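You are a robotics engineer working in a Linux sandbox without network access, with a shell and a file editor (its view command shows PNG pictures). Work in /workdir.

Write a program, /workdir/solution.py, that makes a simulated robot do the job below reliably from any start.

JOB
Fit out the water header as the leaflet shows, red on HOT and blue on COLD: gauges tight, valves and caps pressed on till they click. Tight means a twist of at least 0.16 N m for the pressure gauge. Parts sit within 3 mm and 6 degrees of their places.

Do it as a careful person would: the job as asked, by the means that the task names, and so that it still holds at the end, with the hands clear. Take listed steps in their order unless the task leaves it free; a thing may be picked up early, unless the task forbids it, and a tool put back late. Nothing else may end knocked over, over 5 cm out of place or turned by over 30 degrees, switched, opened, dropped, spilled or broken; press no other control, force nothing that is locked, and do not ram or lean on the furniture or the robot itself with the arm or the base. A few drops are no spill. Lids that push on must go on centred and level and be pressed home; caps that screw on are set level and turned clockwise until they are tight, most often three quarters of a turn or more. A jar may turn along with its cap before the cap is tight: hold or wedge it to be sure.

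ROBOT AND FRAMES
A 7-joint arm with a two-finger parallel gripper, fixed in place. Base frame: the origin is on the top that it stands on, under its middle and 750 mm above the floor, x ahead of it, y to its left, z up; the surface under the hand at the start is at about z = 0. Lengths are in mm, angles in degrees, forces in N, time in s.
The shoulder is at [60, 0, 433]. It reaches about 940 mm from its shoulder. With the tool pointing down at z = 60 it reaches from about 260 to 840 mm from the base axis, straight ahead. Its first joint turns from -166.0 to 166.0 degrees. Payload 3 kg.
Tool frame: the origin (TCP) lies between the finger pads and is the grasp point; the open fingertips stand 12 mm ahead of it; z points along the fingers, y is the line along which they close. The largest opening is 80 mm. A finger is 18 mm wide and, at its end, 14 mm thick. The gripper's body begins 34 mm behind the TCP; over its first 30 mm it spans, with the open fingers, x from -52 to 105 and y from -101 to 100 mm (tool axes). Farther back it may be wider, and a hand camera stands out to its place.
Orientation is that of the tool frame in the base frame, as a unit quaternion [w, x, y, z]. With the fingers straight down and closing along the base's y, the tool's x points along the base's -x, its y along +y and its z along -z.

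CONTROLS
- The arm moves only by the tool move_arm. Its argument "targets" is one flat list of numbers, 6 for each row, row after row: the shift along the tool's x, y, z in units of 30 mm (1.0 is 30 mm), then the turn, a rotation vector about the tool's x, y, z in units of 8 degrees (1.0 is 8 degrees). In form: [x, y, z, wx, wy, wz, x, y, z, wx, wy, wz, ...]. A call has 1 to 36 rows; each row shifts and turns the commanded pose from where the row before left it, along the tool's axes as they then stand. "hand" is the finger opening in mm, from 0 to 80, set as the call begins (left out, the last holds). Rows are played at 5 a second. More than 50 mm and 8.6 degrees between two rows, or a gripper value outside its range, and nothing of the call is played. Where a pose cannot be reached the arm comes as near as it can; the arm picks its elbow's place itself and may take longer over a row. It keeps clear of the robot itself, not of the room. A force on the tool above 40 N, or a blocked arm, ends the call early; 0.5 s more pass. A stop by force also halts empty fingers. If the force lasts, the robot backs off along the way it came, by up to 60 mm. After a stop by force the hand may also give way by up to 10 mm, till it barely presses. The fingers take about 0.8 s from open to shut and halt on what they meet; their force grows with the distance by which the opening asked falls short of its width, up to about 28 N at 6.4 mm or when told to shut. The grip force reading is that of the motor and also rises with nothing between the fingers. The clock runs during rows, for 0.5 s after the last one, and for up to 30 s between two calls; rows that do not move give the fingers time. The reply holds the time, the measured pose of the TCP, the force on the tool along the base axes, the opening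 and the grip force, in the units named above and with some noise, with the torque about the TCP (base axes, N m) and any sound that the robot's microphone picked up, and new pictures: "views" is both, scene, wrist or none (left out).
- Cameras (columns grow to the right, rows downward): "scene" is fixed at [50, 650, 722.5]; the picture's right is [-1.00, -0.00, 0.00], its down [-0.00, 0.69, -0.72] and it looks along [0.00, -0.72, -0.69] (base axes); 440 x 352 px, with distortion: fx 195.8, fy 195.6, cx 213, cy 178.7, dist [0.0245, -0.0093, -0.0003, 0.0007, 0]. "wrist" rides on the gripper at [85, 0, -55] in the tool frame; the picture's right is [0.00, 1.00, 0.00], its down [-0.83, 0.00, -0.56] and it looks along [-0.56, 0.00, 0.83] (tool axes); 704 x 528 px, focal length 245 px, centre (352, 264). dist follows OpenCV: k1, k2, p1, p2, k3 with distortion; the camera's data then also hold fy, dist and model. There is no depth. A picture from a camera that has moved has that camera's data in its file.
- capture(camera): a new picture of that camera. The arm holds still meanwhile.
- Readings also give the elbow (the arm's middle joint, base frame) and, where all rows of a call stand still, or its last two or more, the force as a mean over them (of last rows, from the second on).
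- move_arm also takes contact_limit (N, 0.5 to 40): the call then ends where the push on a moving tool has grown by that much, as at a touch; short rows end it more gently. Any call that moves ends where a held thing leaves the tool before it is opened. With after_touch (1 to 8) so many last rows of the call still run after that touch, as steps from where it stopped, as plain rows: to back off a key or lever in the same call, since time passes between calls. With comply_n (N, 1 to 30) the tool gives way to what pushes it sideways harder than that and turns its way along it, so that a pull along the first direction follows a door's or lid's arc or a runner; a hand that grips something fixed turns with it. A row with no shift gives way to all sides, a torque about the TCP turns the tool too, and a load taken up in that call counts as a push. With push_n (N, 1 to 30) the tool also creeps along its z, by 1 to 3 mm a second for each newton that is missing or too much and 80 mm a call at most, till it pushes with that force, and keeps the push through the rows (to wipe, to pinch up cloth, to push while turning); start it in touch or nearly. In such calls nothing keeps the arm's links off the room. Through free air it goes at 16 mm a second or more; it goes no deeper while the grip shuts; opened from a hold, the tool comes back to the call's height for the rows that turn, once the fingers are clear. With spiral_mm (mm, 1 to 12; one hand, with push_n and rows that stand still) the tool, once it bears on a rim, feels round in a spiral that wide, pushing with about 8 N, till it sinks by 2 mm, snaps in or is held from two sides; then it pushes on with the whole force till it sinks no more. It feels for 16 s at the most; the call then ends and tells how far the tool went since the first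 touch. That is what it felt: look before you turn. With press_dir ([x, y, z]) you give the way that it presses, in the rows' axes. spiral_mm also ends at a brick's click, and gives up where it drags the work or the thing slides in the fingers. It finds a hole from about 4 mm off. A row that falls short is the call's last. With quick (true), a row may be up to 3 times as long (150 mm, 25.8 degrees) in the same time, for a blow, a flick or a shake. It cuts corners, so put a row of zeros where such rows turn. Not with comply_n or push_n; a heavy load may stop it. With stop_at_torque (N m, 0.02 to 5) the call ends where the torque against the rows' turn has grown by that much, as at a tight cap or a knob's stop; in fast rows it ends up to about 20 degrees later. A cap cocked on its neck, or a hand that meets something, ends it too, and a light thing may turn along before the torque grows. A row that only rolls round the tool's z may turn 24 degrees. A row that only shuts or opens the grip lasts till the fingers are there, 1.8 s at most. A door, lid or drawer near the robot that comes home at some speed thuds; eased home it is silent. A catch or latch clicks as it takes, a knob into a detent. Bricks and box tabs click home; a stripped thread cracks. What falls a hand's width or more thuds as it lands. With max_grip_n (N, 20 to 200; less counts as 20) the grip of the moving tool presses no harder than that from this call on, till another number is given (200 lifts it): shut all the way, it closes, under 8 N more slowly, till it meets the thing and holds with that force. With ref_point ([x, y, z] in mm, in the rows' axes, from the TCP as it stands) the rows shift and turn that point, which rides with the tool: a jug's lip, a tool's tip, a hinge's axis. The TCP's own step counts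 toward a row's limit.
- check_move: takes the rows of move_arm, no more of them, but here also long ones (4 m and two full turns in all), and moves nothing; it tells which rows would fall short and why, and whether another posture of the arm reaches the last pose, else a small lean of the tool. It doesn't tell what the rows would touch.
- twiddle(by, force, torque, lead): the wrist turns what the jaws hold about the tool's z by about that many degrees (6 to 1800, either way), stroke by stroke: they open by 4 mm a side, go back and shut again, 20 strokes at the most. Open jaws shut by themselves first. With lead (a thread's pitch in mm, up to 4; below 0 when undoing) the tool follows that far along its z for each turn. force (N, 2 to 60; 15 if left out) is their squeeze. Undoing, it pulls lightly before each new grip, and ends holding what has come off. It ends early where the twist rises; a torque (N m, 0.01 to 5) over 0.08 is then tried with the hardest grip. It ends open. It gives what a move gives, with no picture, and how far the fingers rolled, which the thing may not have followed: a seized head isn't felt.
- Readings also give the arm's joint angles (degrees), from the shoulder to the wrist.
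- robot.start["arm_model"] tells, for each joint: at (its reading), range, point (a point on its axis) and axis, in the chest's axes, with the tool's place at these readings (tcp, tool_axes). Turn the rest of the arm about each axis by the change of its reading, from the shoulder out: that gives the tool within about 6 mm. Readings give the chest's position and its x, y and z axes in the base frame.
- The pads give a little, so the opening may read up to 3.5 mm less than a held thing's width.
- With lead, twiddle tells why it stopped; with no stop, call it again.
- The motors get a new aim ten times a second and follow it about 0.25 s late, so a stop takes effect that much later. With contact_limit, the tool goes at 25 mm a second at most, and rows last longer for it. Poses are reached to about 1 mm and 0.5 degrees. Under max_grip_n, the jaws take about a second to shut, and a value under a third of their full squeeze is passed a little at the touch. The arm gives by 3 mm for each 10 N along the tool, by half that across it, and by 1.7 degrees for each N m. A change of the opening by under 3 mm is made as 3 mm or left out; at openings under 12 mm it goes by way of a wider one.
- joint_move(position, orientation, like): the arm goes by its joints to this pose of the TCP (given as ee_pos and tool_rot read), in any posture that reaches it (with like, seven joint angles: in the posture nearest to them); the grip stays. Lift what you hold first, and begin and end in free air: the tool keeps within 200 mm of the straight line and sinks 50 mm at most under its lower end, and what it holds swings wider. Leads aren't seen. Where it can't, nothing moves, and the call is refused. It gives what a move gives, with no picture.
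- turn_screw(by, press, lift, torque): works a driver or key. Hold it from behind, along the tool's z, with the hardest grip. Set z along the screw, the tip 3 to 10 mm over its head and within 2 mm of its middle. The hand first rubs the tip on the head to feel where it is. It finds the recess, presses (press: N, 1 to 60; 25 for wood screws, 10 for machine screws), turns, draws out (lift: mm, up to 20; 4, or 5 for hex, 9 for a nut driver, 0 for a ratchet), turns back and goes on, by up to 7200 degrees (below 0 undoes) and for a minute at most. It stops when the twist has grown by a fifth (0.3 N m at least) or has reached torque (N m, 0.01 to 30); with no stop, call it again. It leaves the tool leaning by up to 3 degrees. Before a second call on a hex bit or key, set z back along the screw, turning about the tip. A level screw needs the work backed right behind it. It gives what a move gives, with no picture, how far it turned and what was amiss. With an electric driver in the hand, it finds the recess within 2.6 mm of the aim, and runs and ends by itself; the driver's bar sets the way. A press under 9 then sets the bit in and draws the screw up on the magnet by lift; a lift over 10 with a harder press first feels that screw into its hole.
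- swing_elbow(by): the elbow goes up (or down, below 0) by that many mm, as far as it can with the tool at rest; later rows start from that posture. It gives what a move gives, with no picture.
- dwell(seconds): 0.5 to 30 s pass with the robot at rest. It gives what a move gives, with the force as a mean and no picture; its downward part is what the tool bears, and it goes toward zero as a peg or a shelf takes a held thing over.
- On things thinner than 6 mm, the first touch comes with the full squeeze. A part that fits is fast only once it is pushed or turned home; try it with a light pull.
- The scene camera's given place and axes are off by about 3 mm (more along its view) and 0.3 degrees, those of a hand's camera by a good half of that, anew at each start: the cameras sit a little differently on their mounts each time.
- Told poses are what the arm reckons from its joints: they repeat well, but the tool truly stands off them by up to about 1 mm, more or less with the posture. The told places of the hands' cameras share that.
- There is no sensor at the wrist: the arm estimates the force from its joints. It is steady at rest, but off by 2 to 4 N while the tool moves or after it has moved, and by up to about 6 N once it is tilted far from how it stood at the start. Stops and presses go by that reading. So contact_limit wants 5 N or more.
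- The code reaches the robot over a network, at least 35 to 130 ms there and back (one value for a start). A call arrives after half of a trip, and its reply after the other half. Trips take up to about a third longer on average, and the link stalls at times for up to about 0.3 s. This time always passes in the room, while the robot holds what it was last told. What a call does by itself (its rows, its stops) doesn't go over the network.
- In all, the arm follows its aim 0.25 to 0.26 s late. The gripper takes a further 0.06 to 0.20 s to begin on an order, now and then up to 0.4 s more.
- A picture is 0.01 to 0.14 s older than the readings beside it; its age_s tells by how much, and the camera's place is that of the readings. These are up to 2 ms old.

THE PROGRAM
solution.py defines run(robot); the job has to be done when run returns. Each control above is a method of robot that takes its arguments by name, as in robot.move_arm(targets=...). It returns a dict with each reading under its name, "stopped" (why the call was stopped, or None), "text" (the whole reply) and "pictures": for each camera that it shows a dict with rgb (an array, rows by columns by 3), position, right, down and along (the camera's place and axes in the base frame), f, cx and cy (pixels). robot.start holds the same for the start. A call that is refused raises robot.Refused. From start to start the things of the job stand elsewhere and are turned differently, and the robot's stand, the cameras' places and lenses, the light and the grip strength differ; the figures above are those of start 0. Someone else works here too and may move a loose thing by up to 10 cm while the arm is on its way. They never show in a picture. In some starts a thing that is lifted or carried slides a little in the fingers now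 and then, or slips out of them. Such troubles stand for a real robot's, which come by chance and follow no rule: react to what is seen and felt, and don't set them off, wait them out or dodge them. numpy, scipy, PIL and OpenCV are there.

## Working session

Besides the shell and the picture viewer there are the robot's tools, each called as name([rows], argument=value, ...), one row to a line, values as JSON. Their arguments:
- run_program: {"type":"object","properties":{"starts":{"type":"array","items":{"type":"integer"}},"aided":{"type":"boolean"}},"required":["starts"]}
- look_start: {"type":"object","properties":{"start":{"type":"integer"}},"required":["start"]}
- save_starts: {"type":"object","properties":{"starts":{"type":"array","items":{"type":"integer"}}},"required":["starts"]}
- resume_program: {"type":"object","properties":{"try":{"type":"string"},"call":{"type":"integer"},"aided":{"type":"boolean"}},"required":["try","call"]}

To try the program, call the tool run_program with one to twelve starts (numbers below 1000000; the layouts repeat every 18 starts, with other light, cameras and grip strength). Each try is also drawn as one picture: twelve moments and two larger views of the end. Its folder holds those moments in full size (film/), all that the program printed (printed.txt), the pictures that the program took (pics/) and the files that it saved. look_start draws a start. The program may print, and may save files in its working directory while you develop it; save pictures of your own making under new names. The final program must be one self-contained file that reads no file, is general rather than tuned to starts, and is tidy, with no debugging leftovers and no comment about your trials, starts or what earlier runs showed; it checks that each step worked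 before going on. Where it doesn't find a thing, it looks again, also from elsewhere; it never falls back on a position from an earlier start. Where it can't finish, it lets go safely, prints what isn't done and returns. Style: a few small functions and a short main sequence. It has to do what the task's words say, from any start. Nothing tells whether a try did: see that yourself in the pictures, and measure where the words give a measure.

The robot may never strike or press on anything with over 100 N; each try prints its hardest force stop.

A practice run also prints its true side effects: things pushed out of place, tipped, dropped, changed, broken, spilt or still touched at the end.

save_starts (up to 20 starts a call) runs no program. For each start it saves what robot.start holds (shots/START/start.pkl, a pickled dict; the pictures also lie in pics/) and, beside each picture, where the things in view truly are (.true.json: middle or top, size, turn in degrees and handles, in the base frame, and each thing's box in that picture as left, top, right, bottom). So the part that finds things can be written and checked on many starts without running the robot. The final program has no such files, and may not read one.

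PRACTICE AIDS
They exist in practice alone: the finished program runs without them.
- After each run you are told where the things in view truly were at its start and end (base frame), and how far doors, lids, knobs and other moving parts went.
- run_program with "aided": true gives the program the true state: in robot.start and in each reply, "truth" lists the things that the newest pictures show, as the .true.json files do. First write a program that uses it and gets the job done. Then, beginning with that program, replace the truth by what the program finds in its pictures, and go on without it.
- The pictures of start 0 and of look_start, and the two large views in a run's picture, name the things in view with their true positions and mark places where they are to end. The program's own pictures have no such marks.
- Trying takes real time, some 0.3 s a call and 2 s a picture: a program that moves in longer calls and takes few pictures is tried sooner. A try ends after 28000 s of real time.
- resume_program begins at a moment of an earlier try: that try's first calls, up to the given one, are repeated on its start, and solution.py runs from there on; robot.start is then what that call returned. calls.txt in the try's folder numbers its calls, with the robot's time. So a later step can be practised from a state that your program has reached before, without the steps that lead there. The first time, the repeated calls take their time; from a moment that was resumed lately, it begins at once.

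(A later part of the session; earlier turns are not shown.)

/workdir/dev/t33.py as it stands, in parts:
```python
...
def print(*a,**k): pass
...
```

```bash
cd /workdir && cat src/h_job.py dev/dbg.py dev/lib.py dev/t31.py dev/t32.py dev/t33.py dev/sub.py
```

```text
# ---------------------------------------------------------------- looking about

class Scout:
    """Moves the hand about the bench and keeps the scene up to date. While it holds a part, grasp tells how."""

    def __init__(self, robot):
        self.arm, self.scene, self.grasp = Arm(robot), None, None
        self.grey, self.mount = grey_of([robot.start["pictures"]["wrist"]]), np.eye(4)

    def planner(self, without=None, coming=()):
        return Planner(self.arm.chain, self.scene, without, coming)

    def look(self):
        return View(self.arm.picture(), self.arm.gap, self.grey, self.mount)

    def rise(self, by):
        """Straight up, as far as the arm can."""
        self.arm.follow([shifted(self.arm.aim, Z * by)])

    def unwind(self):
        """Up and back to the arm's usual posture."""
        arm = self.arm
        self.rise(max(0, 340 - arm.aim[2, 3]))
        outward = (arm.aim[:3, 3] - arm.chain.shoulder) * [1, 1, 0]
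        goal = hand_pose(arm.chain.shoulder + unit(outward) * 430 + Z * 400, heading(outward))
        arm.reach(goal, arm.chain.solve([goal])[0][0])

    def travel(self, goal, opening=None):
        """Up, across and down to a pose in free air, and there in the posture that was planned."""
        arm, options = self.arm, {} if opening is None else {"hand": float(opening)}
        load = apply(self.grasp.held, self.scene.held.kind.shape.dots[::3, :3]) if self.grasp else [0 * Z]
        for attempt in range(3):
            path, joints = self.planner().route(arm.aim, arm.joints, goal, max(arm.gap, opening or 0), load)
            with contextlib.suppress(Short):
                if attempt == 2:
                    arm.reach(*self.planner().raised(goal, 340)[:2])
                    path = [arm.aim]
                arm.move(path[0], path[0], *path, **options)
                if arm.chain.differ(arm.joints, joints) < 120 or attempt == 2:
                    if not alike(arm.aim, goal, 1, 1):
                        arm.move(goal)
                    return
            print("UNWIND", arm.joints, joints)  #DBG
            self.unwind()
        raise Short("the arm cannot get there")

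    def sweep(self, radius, bearings):
        """Pictures from high above, in an arc around the robot."""
        arm, pictures = self.arm, []
        for bearing in bearings:
            now = heading(arm.aim[:3, 3] - arm.chain.shoulder)
            arc = np.linspace(now, bearing, int(abs(bearing - now) / 10) + 2)
            arm.move(*(hand_pose(arm.chain.shoulder + towards(a) * radius + Z * 400, a, -15) for a in arc), hand=80.0)
            pictures.append(arm.picture())
        return pictures

    def survey(self):
        """Find the header, measure the camera's mount on it, and find the parts."""
        bearings = np.linspace(-75, 112.5, 6)
        self.rise(420 - self.arm.aim[2, 3])
        for radius, order in ((450, bearings), (560, bearings[::-1] - 18), (380, bearings + 18)):
            pictures = self.sweep(radius, order)
            self.grey = grey_of(pictures)
            views = [View(picture, 80, self.grey) for picture in pictures]
            header = find_header(views)
            if header is not None:
                break
        else:
            raise Trouble("the header was not found")
        self.scene = Scene(header, find_leaflet(views, header))
        for yaw in (180, 90, 0):
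            self.travel(header @ hand_pose((50, 0, 170), yaw))
            views.append(self.look())
        header, self.mount = calibrate(views, header)
        for view in views:
            view.set_mount(self.mount)
        self.scene = Scene(header, find_leaflet(views, header))
        views += [self.look_down(apply(header, (x, -60, 0)), heading(header[:, 1])) for x in (380, -290)]
        self.scene.update(views)
        self.search(lambda: not any(map(self.scene.missing, KIT)), self.arm.chain.shoulder, rounds=1)

    def look_down(self, spot, yaw):
        """A view of the bench around a spot, as nearly towards yaw as the arm allows."""
        outward = spot * [1, 1, 0] - self.arm.chain.shoulder
        spot = self.arm.chain.shoulder + unit(outward) * np.clip(np.linalg.norm(outward), 300, 680)
        turns = np.arange(-180, 180, 30)
        tools = [hand_pose(spot + Z * 270, yaw + turn, -10) for turn in turns]
        self.travel(tools[np.argmin(self.planner().costs(tools, 80) + abs(turns) / 30)], 80)
        return self.look()

    def search(self, content, near, rounds=3):
        """Look over the bench, from near a point outward and then from other sides, until content."""
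        spots = apply(self.scene.header, [(x, y, 0) for x in range(-400, 600, 225) for y in (0, -190, -400)])
        spots = spots[np.linalg.norm(spots - self.arm.chain.shoulder, axis=1) < 900]
        for turn in (90, 210, 330)[:rounds]:
            for spot in sorted(spots, key=lambda spot: np.linalg.norm(spot - near)):
                if content():
                    return
                with contextlib.suppress(Trouble):
                    self.scene.update([self.look_down(spot, heading(self.scene.header[:, 0]) + turn)])

    def find(self, kind):
        def found():
            return [thing for thing in self.scene.loose if thing.kind is kind]

        self.search(found, self.arm.aim[:3, 3])
        if not found():
            raise Trouble(f"no {kind.name} was found")
        return found()


# ---------------------------------------------------------------- taking and setting down

class Handler(Scout):
    """Takes loose parts and sets them down."""

    def __init__(self, robot):
        super().__init__(robot)
        self.failed, self.weighed = [], []

    def options(self, thing, seat=None, coming=()):
        """Ways to take a thing, as (cost, grasp, whether it can go straight to the seat)."""
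        planner, found = self.planner(thing, coming), []
        for grasp in grasps(planner, thing):
            if found and grasp.cost > min(option[0] for option in found):
                break
            cost = grasp.cost + 4 * sum(alike(grasp.tool, tool, 10, 20) for tool in self.failed)
            if seat is not None and grasp.fit_for_seating:
                found.append((cost + grasp.lean / 10 + seating(planner, grasp, seat)[0], grasp, True))
            found.append((cost + 5 + letting_go(grasp)[0], grasp, False))
        return sorted((option for option in found if option[0] < NEVER), key=lambda option: option[0])

    def close_on(self, grasp):
        """Come down gently on a thing from just above and shut the fingers on it."""
        arm = self.arm
        self.failed.append(grasp.tool)
        arm.move(shifted(grasp.tool, Z * 50))
        arm.follow([grasp.tool], step=5, contact_limit=8)
        if not alike(arm.pose, grasp.tool, 3, 3) or not -3.5 < arm.grip(0) - grasp.width < 2.5:
            arm.grip(grasp.opening)
            raise Trouble(f"the fingers did not get hold of the {grasp.thing.kind.name}")
        self.failed.pop()
        grasp.held = shifted(grasp.held, (inverse(arm.pose) @ grasp.tool)[:3, 3] * [1, 0, 1])
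        self.grasp, self.scene.held = grasp, grasp.thing

    def take(self, grasp):
        """Look again from close by and take the thing; False if it is no longer as it was."""
        hold, yaw, *way = grasp.way
        self.travel(shifted(grasp.tool, Z * 65), grasp.opening)
        thing = self.scene.recheck(self.look(), grasp.thing)
        if thing is None:
            return False
        if not thing.on_end:
            yaw += heading(thing.pose[:, 2]) - heading(grasp.thing.pose[:, 2])
        grasp = Grasp(thing, hold, yaw, *way)
        if grasp.cost + self.planner(thing).costs([grasp.tool], grasp.opening)[0] == NEVER:
            return False
        self.close_on(grasp)
        self.scene.loose.remove(thing)
        self.arm.move(shifted(self.arm.aim, Z * 30), step=10)
        return True

    def holds_part(self):
        return self.grasp is not None and abs(self.arm.gap - self.grasp.width) < 6

    def look_at_held(self):
        """A view past the held part, from which its pose in the fingers is brought up to date."""
        view, kind = self.look(), self.scene.held.kind
        if not self.holds_part():
            raise Trouble(f"the {kind.name} is no longer in the fingers")
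        self.grasp.held = find_in_hand(view, kind, self.grasp.held)
        view.hide(kind.shape, view.tool @ self.grasp.held)
        return view

    def let_go(self):
        opening, self.grasp, self.scene.held = self.grasp.opening, None, None
        self.arm.grip(opening)
        self.arm.move(shifted(self.arm.aim, Z * 45), step=15)

    def set_down(self):
        """Set the held part down in a free place, upright where that can be."""
        arm, kind, planned = self.arm, self.scene.held.kind, None
        while planned is None or not alike(planned, self.grasp.held, 3, 3):
            planned, tool = self.grasp.held, landing(self.planner(), self.grasp)
            self.travel(shifted(tool, Z * 25))
            self.look_at_held()
        arm.follow([shifted(tool, -Z * 5)], step=3, contact_limit=5)
        thing = Thing(kind, arm.pose @ self.grasp.held)
        turned = pose(turn=Z * heading(thing.pose[:, 0])) if thing.tilt < 45 else thing.pose
        self.scene.loose.append(Thing(kind, resting(kind, turned, thing.centre * [1, 1, 0])))
        self.let_go()

    def clear_away(self, thing):
        """Move a part to a free place; if the hand cannot get at it, its nearest neighbour that it can."""
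        parts = [other for other in self.scene.loose if other.kind is not RACK]
        for other in sorted(parts, key=lambda other: np.linalg.norm(other.centre - thing.centre))[:4]:
            for _, grasp, _ in self.options(other)[:1]:
                print("clear", other.kind.name, apply(inverse(self.scene.header), other.centre), grasp.way)  #DBG
                if self.take(grasp):
                    self.set_down()
                return
        raise Trouble(f"the hand cannot get at the {thing.kind.name}")

    def shut_in(self, thing, coming):
        """Whether a part is out of the hand's reach, or will be much harder to take once the coming ones are fitted."""
        def cost(extra):
            return min((option[0] for option in self.options(thing, None, extra)), default=NEVER)

        later = cost(coming)
        return later > 14 and later >= cost(()) + 3

    def make_room(self, to_do):
        """Move away the loose parts that would be shut in by the time that their turn comes."""
        for thing in [thing for thing in self.scene.loose if thing not in self.weighed]:
            self.weighed.append(thing)
            turn = max((n for n, step in enumerate(to_do) if step.kind is thing.kind), default=0)
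            if turn and np.linalg.norm(thing.centre - self.scene.header[:3, 3]) < 330:
                coming = [Thing(step.kind, step.seat) for step in to_do[:turn]]
                for _ in range(3):
                    if thing in self.scene.loose and self.shut_in(thing, coming):
                        self.clear_away(thing)

    def fetch(self, step):
        """Get a part into the hand, held so that it can go on its seat."""
        for _ in range(12):
            things = self.find(step.kind)
            options = [option for thing in things for option in self.options(thing, step.seat)]
            if not options:
                self.clear_away(things[0])
                continue
            cost, grasp, ready = min(options, key=lambda option: option[0])
            print("take", step.name, apply(inverse(self.scene.header), grasp.thing.centre), round(grasp.thing.tilt), np.round(grasp.way), round(cost, 1), ready)  #DBG
            if self.take(grasp):
                if ready:
                    return
                self.set_down()
        raise Trouble(f"no {step.kind.name} could be brought upright into the hand")

    def recover(self):
        """After a mishap: get the hand clear, and set down what it still holds."""
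        for attempt in range(3):
            with contextlib.suppress(Trouble):
                self.unwind() if attempt else self.rise(40)
                if self.holds_part():
                    self.set_down()
                self.grasp = self.scene.held = None
                return
        raise Trouble("the arm could not be brought clear")


# ---------------------------------------------------------------- fitting

class Fitter(Handler):
    """Fits the parts to the header."""

    def foot(self):
        return (self.arm.pose @ self.grasp.held)[2, 3]

    def aim_at(self, step):
        """Bring the held part over the mouth of its seat; returns the tool's pose with the part seated."""
        arm, header, above, planned = self.arm, self.scene.header, Z * (step.mouth - step.seat[2, 3]), None
        while planned is None or not alike(planned, self.grasp.held, 3, 4):
            planned, (cost, tool) = self.grasp.held, seating(self.planner(), self.grasp, step.seat)
            if cost == NEVER or not self.grasp.fit_for_seating:
                raise Trouble(f"the {step.kind.name} sits askew in the fingers")
            self.travel(shifted(tool, above + Z * 30))
            arm.move(shifted(tool, above + Z * 16))
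            view = self.look_at_held()
        site = fit([view], HEADER, header, level_frame(step.seat), (1, 1, 1, 0.01, 0.01, 0.03), (4, 2, 2))
        print("   site", (site @ inverse(header) @ step.seat - step.seat)[:3, 3])  #DBG
        foot = apply(site @ inverse(header), step.seat[:3, 3])
        if step.kind is not GAUGE:
            tool = tool @ planned @ inverse(self.grasp.held)
        tool = shifted(tool, foot - (tool @ self.grasp.held)[:3, 3])
        arm.move(shifted(tool, above + Z * 5))
        return tool

    def put_on(self, step):
        """Start the held part on its seat; if it keeps meeting the rim, feel for the way in."""
        arm = self.arm
        for attempt in range(3):
            tool = self.aim_at(step)
            arm.follow([tool], step=2, contact_limit=7)
            if self.foot() > step.mouth - 2 and attempt:
                arm.call("move_arm", targets=[0.0] * 12, push_n=9, spiral_mm=5, press_dir=(-tool[2, :3]).tolist())
            print("   foot", self.foot(), "mouth", step.mouth, "seat", step.seat[2, 3])  #DBG
            if self.foot() < step.mouth - 2:
                return tool
        raise Trouble(f"the {step.kind.name} did not go on")

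    def press(self, step, tool):
        """Push the held part down, harder bit by bit, until it clicks or bears the full push."""
        arm, clicks = self.arm, step.kind not in STUBS.values()
        for _ in range(14):
            if "snap" in arm.heard or arm.bear_on((tool - arm.pose)[:3, 3] * [0.7, 0.7, 0] - Z * 3) > (29 if clicks else 11):
                break
        print("   pressed", self.foot(), arm.heard, arm.force)  #DBG
        arm.follow([shifted(tool, Z * (arm.pose - tool)[2, 3])])
        self.let_go()
        return "snap" in arm.heard or not clicks

    def screw(self):
        """Turn the held gauge until the twist has risen to what counts as tight."""
        for _ in range(5):
            reply = self.arm.call("twiddle", by=720, force=15, lead=1.5, torque=0.25)
            tight = "twist" in (reply["stopped"] or "")
            if tight:
                break
        print("   screwed", self.foot(), tight)  #DBG
        self.grasp.opening = 79
        self.let_go()
        return tight

    def inspect(self, step):
        """The part that stands on the step's seat, home or not; None if there is none."""
        view = self.look()
        self.scene.explain([view])
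        return find_on_seat(view, step)

    def retake(self, step):
        """Take hold of a part that stands on its seat already; returns the tool's pose with it seated, or None."""
        planner = self.planner()
        front = heading(self.scene.header[:, 1])
        self.travel(hand_pose(apply(step.seat, Z * (step.kind.length + 50)), front), step.kind.width + 18)
        thing = self.inspect(step)
        if thing is None:
            return None
        front += wrapped(heading(thing.pose[:, 0]) - heading(step.seat[:, 0])) * (step.kind in VALVES.values())
        grasp = Grasp(thing, step.kind.holds[0], front, 0)
        self.close_on(grasp)
        tool = seating(planner, grasp, step.seat)[1] if step.kind in VALVES.values() else grasp.tool
        self.arm.move(shifted(tool, Z * (self.arm.aim - tool)[2, 3]))
        return tool

    def fit_part(self, step):
        """Do one step and see that the part sits as it should."""
        arm, fast = self.arm, False
        for attempt in range(8):
            try:
                arm.heard = ""
                tool = self.retake(step) if attempt else None
                if tool is None:
                    fast = False
                    self.fetch(step)
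                    arm.heard = ""
                    tool = self.put_on(step)
                fast |= self.screw() if step.kind is GAUGE else self.press(step, tool)
                thing = self.inspect(step)
                if thing: print("   seen", step.name, (inverse(step.seat) @ thing.pose)[:3, 3], turn_between(step.seat, thing.pose))  #DBG
                if fast and thing and sits_home(thing, step):
                    self.scene.fitted.append(Thing(step.kind, step.seat))
                    return
                print("NOT HOME", step.name, fast)  #DBG
            except Trouble as trouble:
                print(f"{step.name}: {trouble}")
                self.recover()
        raise Trouble(f"{step.name} could not be fitted")


def run(robot):
    fitter, to_do = Fitter(robot), None
    try:
        fitter.survey()
        to_do = steps(fitter.scene.header)
        while to_do:
            try:
                fitter.make_room(to_do)
            except Trouble as trouble:
                print(f"making room: {trouble}")
                fitter.recover()
            fitter.fit_part(to_do[0])
            to_do.pop(0)
        fitter.rise(120)
        print("All parts are fitted.")
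    except Trouble as trouble:
        print(f"Stopped: {trouble}. Not done:", ", ".join(step.name for step in to_do) if to_do else "all steps")


np.set_printoptions(precision=2,suppress=True,linewidth=220,legacy='1.25')
import pickle,time,builtins,traceback
_LOG=open('log.txt','w')
def print(*a,**k):
    builtins.print(*a,file=_LOG,flush=True)
    if not str(a[0]).startswith((' ','take','clear','header')): builtins.print(*a)
KNOWN={'time_s','ee_pos','tool_rot','wrist_force','wrist_torque','finger_gap','finger_force','joint angles','elbow','chest position','chest axes','stopped','text','pictures','truth',"joints allow a turn about the tool's z of",'mean force'}
_n=[0]; HINV=[np.eye(4)]; _F=[None]; _PICS=[]
class _Spy:
    def __init__(s,r): s.r=r; s.start=r.start; s.Refused=r.Refused
    def __getattr__(s,control):
        def go(**o):
            l=getattr(s.r,control)(**o); _n[0]+=1; f=_F[0]
            if control!='capture':
                print(f' #{_n[0]}',control,{k:v for k,v in o.items() if k not in('targets','position','orientation','like')},'t',l['time_s'],'p',apply(HINV[0],l['ee_pos']).round(1),'F',l['wrist_force'],'gap',l['finger_gap'],'j',np.round(l['joint angles']).astype(int),(l['stopped'] or '')[:90],{k:str(v)[:150] for k,v in l.items() if k not in KNOWN and not k.startswith('stopped in')} or '')
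            else:
                print(f' #{_n[0]} picture',len(_PICS)+1)
                sc=f.scene; pk=lambda ts:[(t.kind.name,t.pose) for t in ts]
                _PICS.append(dict(n=_n[0],gap=f.arm.gap,joints=f.arm.joints,truth=l.get('truth'),mount=f.mount,grey=f.grey,header=sc and sc.header,loose=sc and pk(sc.loose),fitted=sc and pk(sc.fitted),held=f.grasp and (f.grasp.thing.kind.name,f.grasp.held,f.grasp.way,f.grasp.thing.pose)))
                pickle.dump(_PICS,open('pics.pkl','wb'))
            return l
        return go
_init=Scout.__init__
def _dbg_init(s,robot):
    _F[0]=s; _init(s,_Spy(robot))
Scout.__init__=_dbg_init
_survey=Scout.survey
def _dbg_survey(s):
    _survey(s); HINV[0]=inverse(s.scene.header)
    print('header',s.scene.header[:2,3],heading(s.scene.header[:,0]),'missing',{k.name:s.scene.missing(k) for k in KIT if s.scene.missing(k)})
    pickle.dump((s.scene.header,s.mount,s.grey,[(t.kind.name,t.pose) for t in s.scene.loose],s.scene.furniture),open('survey.pkl','wb'))
Scout.survey=_dbg_survey
_run=run
def run(robot):
    _run(robot); f=_F[0]
    f.travel(f.scene.header@hand_pose((40,-110,300),90,0),80); l=f.arm.call('capture',camera='wrist')
    print('calls',_n[0],'t',f.arm.readings['time_s'],'cpu',round(time.process_time()))
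import sys,glob,json,os
src=''.join(open(f).read() for f in sorted(glob.glob('/workdir/src/*.py')))
exec(compile(src,'allsrc','exec'))
np.set_printoptions(precision=2,suppress=True,linewidth=160)
def loadpic(path):
    c=json.load(open(path+'.json')); c['rgb']=cv2.imread(path+'.png')[:,:,::-1].copy(); return c
def pics(run):
    return [f[:-4] for f in sorted(glob.glob(f'/workdir/runs/{run}/pics/*wrist.png'),key=lambda f:int(os.path.basename(f).split('_')[0]))]
def overlay(view,items,sc=2,crop=None,found=False,gain=1.2):
    im=cv2.resize(np.clip(view.rgb[:,:,::-1]*255*gain,0,255).astype(np.uint8),None,fx=sc,fy=sc,interpolation=cv2.INTER_CUBIC)
    for shape,T in items:
        pts,out,a,b=shape.outline(apply(inverse(T),view.camera[:3,3]),view.focal)
        for p in view.project(apply(T,pts)):
            if abs(p).max()<2000: cv2.circle(im,tuple((((p+.5)*sc-.5)*16).astype(int)),8,(0,255,0),-1,cv2.LINE_AA,4)
        if found:
            P,q,n,w=find_borders(view,shape,T,3)
            for p in q[w>.3]: cv2.circle(im,tuple((((p+.5)*sc-.5)*16).astype(int)),8,(255,0,255),-1,cv2.LINE_AA,4)
    if crop: im=im[int(crop[1]*sc):int(crop[3]*sc),int(crop[0]*sc):int(crop[2]*sc)]
    return im
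def grid(ims,nc,name='a'):
    ims=list(ims)
    while len(ims)%nc: ims.append(ims[0]*0)
    cv2.imwrite(f'/workdir/view/{name}.png',np.vstack([np.hstack(ims[i:i+nc]) for i in range(0,len(ims),nc)]))
def runof(n): return f'009_start{n}' if n<9 else f'010_start{n}'
def views(n,sel=slice(None)):
    P=[loadpic(p) for p in pics(runof(n))]; g=grey_of(P[1:7]); return [View(p,80,g) for p in P[sel]]
HPOS={0:(418.13,134.39,44.86),1:(452.95,169.27,44.95),2:(312.53,313.02,45.02),3:(200.05,441.2,90),4:(522.45,100.5,45.11),5:(420.83,134.5,44.92),6:(415.75,205.48,45.17),7:(438.76,-250,0),8:(438.88,98.12,0),9:(441.65,-199.56,.19),10:(437.24,98.88,0),11:(454.71,169.43,45),12:(439.88,-99.74,.09),13:(517.67,97.64,44.82),14:(486.81,133.72,45.06),15:(440.51,-150.51,0),16:(380.13,169.5,45.11),17:(441.1,-248.65,.22)}
def H0(n): x,y,a=HPOS[n]; return pose((x,y,0),Z*(a-90))
import pickle
CAL=pickle.load(open('/workdir/dev/calib.pkl','rb'))
def cviews(n,sel=slice(None)):
    V=views(n,sel)
    for v in V: v.set_mount(CAL[n][1])
    return V
def truth(n):
    out={}
    for f in glob.glob(f'/workdir/shots/{n}/pics/*.true.json'):
        t=json.load(open(f)); t=t['things'] if isinstance(t,dict) else t
        for x in t: out[(x['name'],tuple(x.get('centre',x.get('top',[]))))]=x
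    return list(out.values())
def compare(scene,n):
    tr=truth(n); used=set(); out=[]
    for t in scene.loose:
        c=t.centre; best=min(tr,key=lambda x:np.linalg.norm(np.array(x['centre'])-c))
        e=np.linalg.norm(np.array(best['centre'])[:2]-c[:2])
        ok=e<(9 if 'valve' in t.kind.name else 3) and all(w in best['name'] for w in t.kind.name.split())
        if ok and 'valve' in t.kind.name: ok=abs(wrapped(heading(t.pose[:,2])-best['yaw']+90))<6 and abs(t.tilt-90)<10
        elif ok: ok=t.tilt<3
        if ok: used.add(id(best))
        elif e>30 and (t.tilt<1 and t.kind in (GAUGE,CAP) or t.kind is VALVES[BLUE] and abs(t.tilt-90)<5): pass
        elif t.kind is RACK and e<3: pass
        else: out.append(f'{t.kind.name} {c.round()} tilt {t.tilt:.0f}'+(f' (near {best["name"]} {e:.1f})' if e<30 else ''))
    return out,[(x['name'],x['centre']) for x in tr if id(x) not in used]

def leaflet(n):
    f=f'/workdir/dev/leaf{n}.pkl'
    if not os.path.exists(f): pickle.dump(find_leaflet(cviews(n,slice(1,10)),CAL[n][0]),open(f,'wb'))
    return pickle.load(open(f,'rb'))
KINDS={k.name:k for k in KIT}
def runlog(run):
    P=pickle.load(open(f'/workdir/runs/{run}/pics.pkl','rb')); F=pics(run)[1:]
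    for p,f in zip(P,F): p['file']=f
    return P
def viewof(p): return View(loadpic(p['file']),p['gap'],p['grey'],p['mount'])
def sceneof(p,run):
    S=Scene(p['header'],np.eye(4)); S.furniture=pickle.load(open(f'/workdir/runs/{run}/survey.pkl','rb'))[4]
    S.loose=[Thing(KINDS[a],T) for a,T in p['loose']]; S.fitted=[Thing(KINDS[a],T) for a,T in p['fitted']]
    if p['held']: S.held=Thing(KINDS[p['held'][0]],p['held'][3])
    return S
def truth_near(p,kind,c):
    t=[x for x in p['truth'] or [] if all(w in x['name'] for w in kind.name.split())]
    return min(t,key=lambda x:np.linalg.norm(np.array(x['centre'])-c),default=None)
exec(open('/workdir/dev/lib.py').read())
run=sys.argv[1]; P=runlog(run); ims=[]
for i in eval(sys.argv[2]):
    p=P[i-1]; v=viewof(p); items=[]
    if p['held']:
        kind=KINDS[p['held'][0]]; items=[(kind.shape,v.tool@p['held'][1])]
        t=truth_near(p,kind,v.tool[:3,3]); print(i,p['n'],np.round(p['held'][2]),'tcp',v.tool[:3,3],'believed',Thing(kind,items[0][1]).centre,t and (t['centre'],t['tilt']))
    else:
        S=sceneof(p,run); items=[(t.kind.shape,t.pose) for t in S.loose+S.fitted if apply(inverse(v.camera),t.centre)[2]>20]
    im=overlay(v,items,sc=float(sys.argv[4]) if len(sys.argv)>4 else 1.5,crop=eval(sys.argv[3])); cv2.putText(im,str(i),(3,16),0,.55,(0,255,255),2); ims.append(im)
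grid(ims,int(sys.argv[5]) if len(sys.argv)>5 else 4)
exec(open('/workdir/dev/lib.py').read())
for run in sys.argv[1:]:
  P=runlog(run); last=None
  for i,p in enumerate(P,1):
    if not p['held']: last=None; continue
    c=json.load(open(p['file']+'.json')); told=pose(c['position']); told[:3,:3]=np.c_[c['right'],c['down'],c['along']]; tool=told@inverse(CAMERA_IN_TOOL)
    kind=KINDS[p['held'][0]]; th=Thing(kind,tool@p['held'][1]); pts=apply(th.pose,kind.corners); 
    mid=apply(th.pose,(kind.corners.min(0)+kind.corners.max(0))/2)
    t=truth_near(p,kind,mid)
    if t and np.linalg.norm(t['centre']-mid)<25:
        d=tool[:3,:3].T@(t['centre']-mid)
        if np.linalg.norm(d)>2.2 or abs(t['tilt']-th.tilt)>2.5: print(run,i,'first' if last is None else 'again',kind.name,'d_tool',d.round(1),'tilt',round(th.tilt),t['tilt'])
    last=i
exec(open('/workdir/dev/lib.py').read())
import builtins,time,collections
pr=builtins.print
def print(*a,**k): pass
rng=np.random.default_rng(0); stat=collections.defaultdict(lambda:np.zeros(4)); t0=time.time()
for run in sys.argv[1:]:
  P=runlog(run); last=None
  for i,p in enumerate(P,1):
    if not p['held']: last=None; continue
    if last: continue
    last=i; v=viewof(p); kind=KINDS[p['held'][0]]; held=p['held'][1]; pads=pose(Z*PAD_Z)
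    t=truth_near(p,kind,v.tool[:3,3])
    if kind is CAP and t and abs(t['tilt']-Thing(kind,v.tool@held).tilt)>5 and np.linalg.norm(t['centre']-v.tool[:3,3])<30: continue
    h0=find_in_hand(v,kind,held)
    def err(a,b):
        d=inverse(pads)@a@inverse(b)@pads; return np.linalg.norm(d[:3,3]),angle_between(a[:3,2],b[:3,2]),d[:3,3]
    e=err(h0,held); key=kind.name.split()[-1]; stat[key][0]+=1
    if e[0]>2.5 or e[1]>2.5: pr('FALSE?',run,i,kind.name,e[2],round(e[1],1),p['held'][2][:3]); stat[key][1]+=1; h0=held
    for k in range(2):
        s=rng.uniform(-1,1,3)*[5,7,20]; h=nudged(h0,pads,(s[0],0,s[1],0,s[2],0))
        e=err(find_in_hand(v,kind,h),h0); stat[key][2]+=1
        if e[0]>2 or e[1]>2.5: pr('MISS',run,i,kind.name,s,'->',e[2],round(e[1],1),np.round(p['held'][2][:3])); stat[key][3]+=1
pr(dict(stat),time.time()-t0)
def sub(f,a,b,n=1):
    f='/workdir/src/'+f if '/' not in f else f
    s=open(f).read(); assert a in s,(f,a); open(f,'w').write(s.replace(a,b,n))
def swap(f,start,end,new):
    f='/workdir/src/'+f if '/' not in f else f
    s=open(f).read(); i=s.index(start); j=s.index(end,i+1) if end else len(s); open(f,'w').write(s[:i]+new+s[j:])
```

```bash
cd /workdir && ls runs | tail -8; for r in 020_start1 020_start12; do echo == $r; grep -n -B4 -A4 -E "UNWIND|refused" runs/$r/log.txt | cut -c1-230 | head -70; done
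```

```text
017_start1
018_start0
018_start1
019_start1
020_start1
020_start12
020_start5
020_start8
== 020_start1
30- #28 move_arm {'contact_limit': 8} t 75.2 p [ -65.6 -149.9   20.1] F [0.9, 1.1, 3.3] gap 44.1 j [ 40  39 -18 152 108  44 -11]  
31- #29 move_arm {'hand': 0.0} t 76.4 p [ -65.6 -150.1   20.1] F [1.1, 1.2, 3.5] gap 25.0 j [ 40  39 -18 152 108  44 -11]  
32- #30 move_arm {} t 78.0 p [ -65.8 -150.    50.9] F [1.2, 0.3, 3.1] gap 25.0 j [ 41  32 -20 156 104  41  -7]  
33- #31 move_arm {} t 83.1 p [ 358.6 -443.1   98. ] F [0.9, 0.6, 0.9] gap 25.0 j [  5  58 -49 112  28  53 -59]  
34:UNWIND [  4.7  58.2 -48.7 112.5  28.2  53.2 -59.4] [-42.49  40.48  -2.1  112.79 -24.64  51.81 -24.68]
35- #32 move_arm {} t 85.1 p [ 359.5 -441.5  340.3] F [-1.2, 2.7, -0.4] gap 25.0 j [ 22  38 -74 114  12  75 -59]  
36- #33 joint_move {} t 88.1 p [ 269.6 -435.3  399.7] F [-1.5, -0.3, 2.1] gap 25.0 j [-48 -18  -1 143   0  55   0]  
37- #34 move_arm {} t 89.1 p [ 269.7 -435.3  399.7] F [-1.6, -0.3, 2.2] gap 25.0 j [-48 -18  -2 143  -1  55   0]  
38- #35 move_arm {} t 92.7 p [ 357.4 -442.6   44.7] F [-0.9, -0.9, 0.1] gap 25.0 j [-44  48  -1 109 -26  48 -23]  
--
101- #80 move_arm {'hand': 0.0} t 345.6 p [  19.4 -161.    19.7] F [-0.1, 1.4, 2.3] gap 25.0 j [  9  38  -5 146  86  32  -9]  
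102- #81 move_arm {} t 347.1 p [  19.1 -161.1   49.6] F [-0.2, 1.7, 1.7] gap 25.0 j [ 10  32  -6 150  82  33  -4]  
103- #82 move_arm {} t 355.6 p [-295.6  -35.5  150.1] F [1.0, 0.3, 1.1] gap 25.0 j [  28   25   23  139   34   53 -100]  
104- #83 move_arm {} t 359.2 p [-444.2 -102.6  149.6] F [-1.7, 1.1, -2.3] gap 25.0 j [  35   38   39  128   14   60 -145]  
105:UNWIND [  35.    38.3   38.7  128.5   13.6   60.2 -145.4] [  73.71   30.49    1.69  126.46   36.03   69.11 -162.08]
106- #84 move_arm {} t 360.9 p [-443.8 -103.4  340. ] F [-0.6, 1.4, -0.5] gap 25.0 j [  24   10   51  129   28   85 -146]  
107- #85 joint_move {} t 365.5 p [-457.9  -88.6  400.4] F [-1.2, 0.5, 0.3] gap 24.6 j [ 87 -18   2 143   1  55  -1]  
108- #86 move_arm {} t 366.5 p [-457.8  -88.6  400.3] F [-1.1, 0.4, 0.3] gap 24.6 j [ 87 -18   2 143   1  55  -1]  
109- #87 move_arm {} t 372.3 p [-444.4 -102.2   77.7] F [-2.9, 0.8, -1.5] gap 24.6 j [  67   42    8  122   34   61 -163]  
--
226- #181 move_arm {'contact_limit': 8} t 532.7 p [-464.7 -117.3   19.7] F [-0.1, 1.4, 0.2] gap 43.3 j [115  47 -10 125 -45  45 -16]  
227- #182 move_arm {'hand': 0.0} t 534.4 p [-464.7 -117.3   19.6] F [-0.3, 1.4, 0.2] gap 25.0 j [115  47 -10 125 -45  45 -16]  
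228- #183 move_arm {} t 536.0 p [-464.6 -118.    49.4] F [-1.5, 1.8, -1.4] gap 25.0 j [115  42 -10 128 -45  47 -18]  
229- #184 move_arm {} t 541.5 p [-442.4 -100.    77. ] F [-2.2, 1.9, -0.7] gap 25.0 j [  36   45   35  133   18   38 -143]  
230:UNWIND [  36.4   44.6   35.2  133.4   18.5   38.2 -143.2] [  72.92   36.7     3.34  130.27   49.74   51.22 -164.09]
231- #185 move_arm {} t 543.5 p [-443.3 -100.3  340.3] F [0.3, 1.3, -2.7] gap 25.0 j [  19   -3   54  137   40   77 -143]  
232- #186 joint_move {} t 547.8 p [-455.1  -86.6  399.7] F [-0.2, 0.6, 0.5] gap 25.0 j [ 86 -18   3 143   1  55  -1]  
233- #187 move_arm {} t 548.8 p [-455.1  -86.6  399.5] F [-0.1, 0.7, 0.6] gap 25.0 j [ 86 -18   3 143   1  55  -1]  
234- #188 move_arm {} t 553.7 p [-442.  -100.3   75.8] F [-1.0, 0.3, 1.3] gap 25.0 j [  70   37    6  131   48   50 -163]  
--
245- #197 move_arm {'contact_limit': 8} t 570.1 p [-444.9 -105.6   52.8] F [0.2, -1.2, 2.5] gap 42.9 j [104  36  -4 142  54   4 -33]  
246- #198 move_arm {'hand': 0.0} t 571.8 p [-444.9 -105.6   53. ] F [0.7, -1.0, 3.1] gap 23.0 j [104  36  -5 142  53   4 -33]  
247- #199 move_arm {} t 573.4 p [-444.9 -106.5   82.5] F [-0.9, 0.3, 1.2] gap 23.0 j [111  31 -11 145  51   8 -30]  
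248- #200 move_arm {} t 579.0 p [ 74.9  42.8 180.8] F [-1.7, 1.0, 1.7] gap 23.0 j [ 68  29 -47 135  43  31 -58]  
249:UNWIND [ 68.5  28.9 -46.9 134.9  42.6  31.4 -58.4] [ 17.    18.43   0.04 137.75   0.42  23.66 -28.82]
250- #201 move_arm {} t 581.6 p [ 74.1  43.6 339.1] F [-1.3, -0.9, 0.0] gap 23.0 j [ 97  -8 -80 135 -10  47 -21]  
251- #202 joint_move {} t 585.5 p [ 42.2 -17.2 400.6] F [-1.1, 0.7, 0.9] gap 23.0 j [ 17 -18   0 143   0  55   0]  
252- #203 move_arm {} t 586.5 p [ 42.2 -17.2 400.4] F [-1.0, 0.5, 1.0] gap 23.0 j [ 17 -18   0 143   0  55   0]  
253- #204 move_arm {} t 589.3 p [ 75.3  42.1 155.4] F [0.2, 0.6, 1.4] gap 23.0 j [ 16  22   1 137  -1  20 -28]  
--
383- #306 move_arm {'contact_limit': 8} t 758.3 p [ 278.3 -335.    18.6] F [-0.1, 1.4, 2.8] gap 43.3 j [-34  52   4 108 -27  63  -8]  
384- #307 move_arm {'hand': 0.0} t 759.3 p [ 278.3 -335.    18.7] F [0.2, 1.4, 3.2] gap 25.0 j [-34  52   4 108 -27  63  -8]  
385- #308 move_arm {} t 760.9 p [ 277.7 -334.9   49.3] F [-2.0, 1.5, 0.8] gap 25.0 j [-34  48   4 111 -26  65  -8]  
386- #309 move_arm {} t 766.3 p [ 252.2 -349.5   76.6] F [-0.5, 1.9, -0.6] gap 25.0 j [-119   67   50  152    6  -16 -108]  
387:UNWIND [-118.7   67.1   50.4  152.1    5.6  -15.6 -108.3] [ -50.53   32.05    2.09  142.05  110.95   41.86 -172.77]
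388- #310 move_arm {} t 768.8 p [ 251.8 -349.7  340.5] F [0.1, 1.8, 0.5] gap 25.0 j [-164   49  103  165  -15   16  -62]  
389:blue valve on COLD outlet 3: a move was refused: it found no way there; nothing moved
390- #311 move_arm {} t 770.1 p [ 252.  -350.   380.6] F [-1.9, 0.7, 2.6] gap 25.0 j [-164   64  102  161  -43   29  -38]  
391- #312 move_arm {} t 776.1 p [ 252.  -350.   226.3] F [-2.8, 1.8, 2.0] gap 25.0 j [-140   51   66  160  -50    0  -47]  
392:UNWIND [-139.6   51.2   65.5  160.   -50.1    0.2  -47.4] [ -47.05    2.6     0.21  154.53   93.22   38.83 -146.89]
393- #313 move_arm {} t 777.5 p [ 252.1 -350.4  340.5] F [-2.1, 1.3, 1.8] gap 25.0 j [-161   59   95  162  -43   21  -42]  
394- #314 move_arm {} t 778.6 p [ 252.1 -350.2  340.2] F [-1.9, 1.4, 1.6] gap 25.0 j [-161   59   95  162  -43   21  -42]  
395- #315 move_arm {} t 779.7 p [ 252.1 -350.2  340.2] F [-2.1, 1.4, 1.7] gap 25.0 j [-161   59   95  162  -43   21  -42]  
396-Stopped: the arm could not be brought clear. Not done: blue valve on COLD outlet 3, red stub on HOT outlet 1, red stub on HOT outlet 2, red stub on HOT outlet 3, blue stub on COLD outlet 1, blue stub on COLD outlet 2, blue stu
397- #316 move_arm {'hand': 80.0} t 786.3 p [  40.3 -110.4  300.4] F [1.4, 1.2, 2.6] gap 80.0 j [-116   38  121  161  -44   50   -3]  {'heard': 'thud'}
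398:UNWIND [-116.5   37.9  120.6  160.8  -43.5   50.    -3.1] [ 10.41 -21.97   0.   163.62  -0.01  38.34 -34.65]
399- #317 move_arm {} t 787.3 p [  40.3 -110.7  340.6] F [0.1, 3.0, 1.1] gap 80.0 j [-118   44  126  159  -41   59   -3]  
400- #318 joint_move {} t 792.3 p [ 86.5 -43.4 399.7] F [0.5, 0.7, 1.6] gap 80.0 j [ 10 -18   0 143   0  55   0]  
401- #319 move_arm {} t 793.3 p [ 86.4 -43.4 399.6] F [0.6, 1.2, 1.5] gap 80.0 j [ 10 -18   0 143   0  55   0]  
402- #320 move_arm {'hand': 80.0} t 795.7 p [  39.9 -110.1  300.2] F [-0.2, -0.8, 1.4] gap 80.0 j [ 15 -22  -5 164  -3  38 -33]  
== 020_start12
17- #17 move_arm {} t 31.5 p [ 439.8 -147.9  168.8] F [1.0, -1.0, -0.1] gap 80.0 j [ 28  17 -42 152  37  19 -48]  
18- #18 move_arm {} t 32.4 p [ 439.7 -149.9  170.3] F [0.6, -0.8, -0.8] gap 80.0 j [ 28  17 -42 152  36  19 -48]  
19- #19 picture 8
20- #20 move_arm {} t 36.4 p [ 439.7 -150.3  170.2] F [0.6, -0.5, -1.2] gap 80.0 j [ 46  25 -57 150  54  26  30]  
21:UNWIND [ 45.7  25.  -57.2 149.8  54.2  26.1  29.8] [-21.49  11.16   0.   154.     0.01  14.84  68.49]
22- #21 move_arm {} t 38.0 p [ 438.7 -150.2  340.6] F [1.4, -0.4, -0.4] gap 80.0 j [  95   36 -116  149   39   56   39]  
23- #22 joint_move {} t 42.1 p [ 460.  -158.2  400.1] F [1.4, -0.8, -1.5] gap 80.0 j [-20 -18  -1 143   0  55   0]  
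24- #23 move_arm {} t 43.1 p [ 460.1 -158.1  400. ] F [1.4, -0.8, -1.4] gap 80.0 j [-20 -18  -1 143   0  55   0]  
25- #24 move_arm {} t 46.3 p [ 439.6 -149.8  169.8] F [2.4, -0.9, 0.4] gap 80.0 j [-21  11   0 154   0  15  68]  
--
131- #106 move_arm {'hand': 43.0} t 392.6 p [ 358.9 -189.1   49.3] F [2.8, 0.3, 1.9] gap 42.9 j [ -68   49  -10  109   52   64 -163]  
132- #107 move_arm {} t 394.1 p [ 358.3 -189.4   94.1] F [2.2, -0.2, 0.9] gap 42.9 j [ -68   43  -11  113   50   66 -161]  
133-take red valve on HOT outlet 1 [ 355.04 -185.16   28.5 ] 0 [ 48. 289.   0.   0.   0.  18.] 0.0 True
134- #108 move_arm {'hand': 43.0} t 400.4 p [ 355.1 -185.7  119.3] F [-0.3, -1.0, -2.2] gap 42.9 j [-22  37 -38 132  54  28 -33]  
135:UNWIND [-22.3  37.3 -37.8 131.8  54.   27.5 -33.4] [-66.79  28.14   0.   135.97   0.01  15.89   4.39]
136- #109 move_arm {} t 402.2 p [ 355.2 -185.7  340. ] F [1.2, -1.5, -1.6] gap 42.9 j [ 32  13 -99 135  18  48  -9]  
137- #110 joint_move {} t 405.7 p [ 296.3 -211.   399.7] F [2.1, -0.5, -2.0] gap 42.9 j [-65 -18  -2 143   0  55   0]  
138- #111 move_arm {} t 406.6 p [ 296.3 -210.8  399.7] F [2.0, -0.5, -2.0] gap 42.9 j [-65 -18  -2 143   0  55   0]  
139- #112 move_arm {'hand': 43.0} t 409.6 p [ 355.5 -185.1  116.9] F [1.0, -0.8, 0.6] gap 42.9 j [-65  28  -1 136   2  16   3]  
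--
261- #212 move_arm {'hand': 80.0} t 580.4 p [-175.5    0.2  269.8] F [0.9, -2.2, -1.1] gap 79.6 j [-12  -6  24 151   6  45   6]  
262- #213 picture 42
263-take red valve on HOT outlet 3 [-445.91 -184.25   13.74] 90 [ 48.  76. -45.   0.   0.  18.] 8.0 False
264- #214 move_arm {'hand': 43.0} t 585.4 p [-467.3 -179.4   84.1] F [1.5, -1.4, -1.4] gap 42.5 j [ 31  50  33 113 -34  76  13]  
265:UNWIND [ 31.2  49.6  33.3 113.2 -33.8  75.9  12.8] [ 65.33  42.07  -0.64 114.65  -8.52  67.88  -5.35]
266- #215 move_arm {} t 587.4 p [-467.3 -178.9  340.2] F [-0.7, -0.1, -0.1] gap 42.5 j [ 21  18  47 116 -16  98   0]  
267- #216 joint_move {} t 589.4 p [-476.6 -174.8  399.7] F [2.1, -0.4, -1.4] gap 42.5 j [ 60 -18   2 143   0  55   0]  
268- #217 move_arm {} t 590.4 p [-476.6 -174.7  399.6] F [2.2, -0.3, -1.3] gap 42.5 j [ 59 -18   2 143   0  55   0]  
269- #218 move_arm {'hand': 43.0} t 593.6 p [-467.5 -178.6   83.9] F [-1.0, 0.3, 0.0] gap 42.5 j [ 62  42   2 114 -11  68  -4]  
--
272- #221 move_arm {'contact_limit': 8} t 597.6 p [-467.4 -179.7   19.2] F [-0.5, -1.7, 1.5] gap 42.5 j [ 62  52   2 110 -12  64  -3]  
273- #222 move_arm {'hand': 0.0} t 598.8 p [-467.4 -179.6   19.2] F [-0.2, -1.7, 1.6] gap 24.6 j [ 62  52   2 110 -12  64  -3]  
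274- #223 move_arm {} t 600.4 p [-467.8 -179.5   48.7] F [-0.9, -1.2, -2.7] gap 24.6 j [ 62  47   2 112 -11  66  -3]  
275- #224 move_arm {} t 605.7 p [-442.7 -180.8   76.8] F [0.4, -2.2, -1.8] gap 24.6 j [ -11   52   46  142    9   22 -129]  
276:UNWIND [ -11.1   52.3   46.1  142.5    8.9   22.2 -128.9] [  42.98   34.19    3.5   136.69   66.7    46.62 -167.06]
277- #225 move_arm {} t 607.6 p [-442.4 -181.1  340.4] F [-1.3, -2.5, -3.5] gap 24.6 j [ -64   31  108  150   18   52 -114]  
278:red valve on HOT outlet 3: a move was refused: it found no way there; nothing moved
279- #226 move_arm {} t 608.6 p [-442.8 -180.2  380.9] F [-0.3, -3.2, -2.3] gap 24.6 j [ -70   34  115  148   17   57 -109]  
280- #227 move_arm {} t 613.4 p [-442.6 -179.8  126.1] F [-0.6, -3.1, -2.7] gap 24.6 j [ -15   43   53  146   16   27 -130]  
281:UNWIND [ -14.8   43.4   52.6  145.9   15.9   27.  -130.3] [  43.75   25.21    2.35  140.95   63.43   49.45 -161.88]
282- #228 move_arm {} t 615.1 p [-442.3 -180.4  339.9] F [-0.5, -3.6, -1.9] gap 24.6 j [ -66   28  110  149   22   54 -117]  
283- #229 move_arm {} t 616.1 p [-442.3 -180.1  340.1] F [-0.4, -3.6, -1.8] gap 24.6 j [ -66   28  110  149   22   54 -117]  
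284- #230 move_arm {} t 617.2 p [-442.3 -180.1  340.1] F [-0.4, -3.5, -1.8] gap 24.6 j [ -66   28  110  149   22   54 -117]  
285-Stopped: the arm could not be brought clear. Not done: red valve on HOT outlet 3, blue valve on COLD outlet 1, blue valve on COLD outlet 2, blue valve on COLD outlet 3, red stub on HOT outlet 1, red stub on HOT outlet 2, red s
```

```bash
cd /workdir && cat dev/resume.py; cp solution.py /tmp/sol020.py; cat > solution.py <<'E'
import numpy as np
def run(robot):
    s=robot.start
    print(np.round(s['joint angles']),s['elbow'],s['ee_pos'],s['time_s'])
    for by in (300,100,100):
        try:
            r=robot.swing_elbow(by=by)
            print(np.round(r['joint angles']),r['elbow'],r['ee_pos'],r['tool_rot'],r['time_s'],r['stopped'],r['text'][:300])
        except robot.Refused as e: print('refused',e)
E
sed -n 220,226p runs/020_start12/calls.txt | cut -c1-200
```

```text
START=pickle.load(open('/workdir/shots/1/start.pkl','rb'))
_C=Chain
class Chain(_C):
    def __init__(s,start): _C.__init__(s,start if 'arm_model' in start else START)
220 594.7 s move_arm
221 597.6 s move_arm
222 598.8 s move_arm
223 600.4 s move_arm
224 605.7 s move_arm
225 607.6 s move_arm
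226 608.6 s move_arm
```

resume_program(try="020_start12", call=108)

```text
start 12: the program ran to its end; ended at 404 s after 3 calls; force stops 0; side effects: none; picture: runs/021_start12/film.png
truly, at the start (base frame, mm): red pipe stub middle [435.0, 100.0, 45.0], turned -90.0 degrees; red pipe stub middle [435.0, 150.0, 45.0], turned -90.0 degrees; red pipe stub middle [435.0, 200.0, 45.0], turned -90.0 degrees; blue pipe stub middle [421.0, -411.0, 45.0], turned -92.0 degrees; blue pipe stub middle [420.0, -461.0, 45.0], turned -92.0 degrees; blue pipe stub middle [418.0, -511.0, 45.0], turned -92.0 degrees; red valve middle [285.0, -162.0, 11.0], turned -121.0 degrees; test cap middle [204.0, 113.0, 14.0], turned 132.0 degrees; red valve middle [272.0, -65.0, 11.0], turned -70.0 degrees; test cap middle [403.0, 330.0, 14.0], turned -29.0 degrees; red valve middle [522.0, 178.0, 11.0], turned -178.0 degrees; test cap middle [434.0, 408.0, 14.0], turned 125.0 degrees; blue valve middle [90.0, -385.0, 11.0], turned 86.0 degrees; test cap middle [189.0, -67.0, 14.0], turned 89.0 degrees; blue valve middle [496.0, -409.0, 11.0], turned 150.0 degrees; test cap middle [319.0, -316.0, 14.0], turned 109.0 degrees
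truly, at the end (base frame, mm): red pipe stub middle [435.0, 100.0, 45.0], turned -90.0 degrees; red pipe stub middle [435.0, 150.0, 45.0], turned -90.0 degrees; red pipe stub middle [435.0, 200.0, 45.0], turned -90.0 degrees; blue pipe stub middle [421.0, -411.0, 45.0], turned -92.0 degrees; blue pipe stub middle [420.0, -461.0, 45.0], turned -92.0 degrees; blue pipe stub middle [418.0, -511.0, 45.0], turned -92.0 degrees; red valve middle [253.0, -450.0, 29.0], turned -161.0 degrees; test cap middle [204.0, 113.0, 14.0], turned 132.0 degrees; red valve middle [272.0, -65.0, 11.0], turned -70.0 degrees; test cap middle [403.0, 330.0, 14.0], turned -29.0 degrees; red valve middle [522.0, 178.0, 11.0], turned -178.0 degrees; test cap middle [434.0, 408.0, 14.0], turned 125.0 degrees; blue valve middle [90.0, -385.0, 11.0], turned 86.0 degrees; test cap middle [189.0, -67.0, 14.0], turned 89.0 degrees; blue valve middle [496.0, -409.0, 11.0], turned 150.0 degrees; test cap middle [319.0, -316.0, 14.0], turned 109.0 degrees
[-22.  37. -38. 132.  54.  28. -33.] [266.1, -138.7, 645.1] [254.1, -454.5, 119.4] 400.4
[-47.  30. -16. 135.  26.  18. -15.] [197.0, -181.1, 667.9] [253.8, -454.6, 119.0] [0.0, 0.582, 0.813, 0.001] 401.7 None time_s: 401.7
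ee_pos: [253.8, -454.6, 119.0]
tool_rot: [0.0, 0.582, 0.813, 0.001]
wrist_force: [1.1, -0.4, -0.6]
wrist_torque: [-0.04, -0.09, -0.13]
finger_gap: 42.9
finger_force: 0.2
joint angles: [-47.1, 29.7, -15.8, 134.9, 26.1, 18.0, -14.8]
elbow: [197.0, -181.1, 667.9]
out of reach, approached 
[-47.  30. -16. 135.  26.  18. -15.] [197.1, -180.1, 668.0] [254.4, -454.4, 119.1] [0.001, 0.582, 0.813, 0.001] 402.6 None time_s: 402.6
ee_pos: [254.4, -454.4, 119.1]
tool_rot: [0.001, 0.582, 0.813, 0.001]
wrist_force: [0.8, -0.3, -0.6]
wrist_torque: [-0.02, -0.05, -0.14]
finger_gap: 42.9
finger_force: 0.0
joint angles: [-47.1, 29.7, -15.7, 134.9, 26.2, 18.1, -14.9]
elbow: [197.1, -180.1, 668.0]
out of reach, approache
[-47.  30. -16. 135.  26.  18. -15.] [197.1, -180.1, 668.0] [254.4, -454.4, 119.0] [0.001, 0.582, 0.813, 0.001] 403.4 None time_s: 403.4
ee_pos: [254.4, -454.4, 119.0]
tool_rot: [0.001, 0.582, 0.813, 0.001]
wrist_force: [0.8, -0.3, -0.6]
wrist_torque: [-0.02, -0.04, -0.13]
finger_gap: 42.9
finger_force: 0.1
joint angles: [-47.1, 29.7, -15.7, 134.9, 26.2, 18.1, -14.8]
elbow: [197.1, -180.1, 668.0]
out of reach, approache
```

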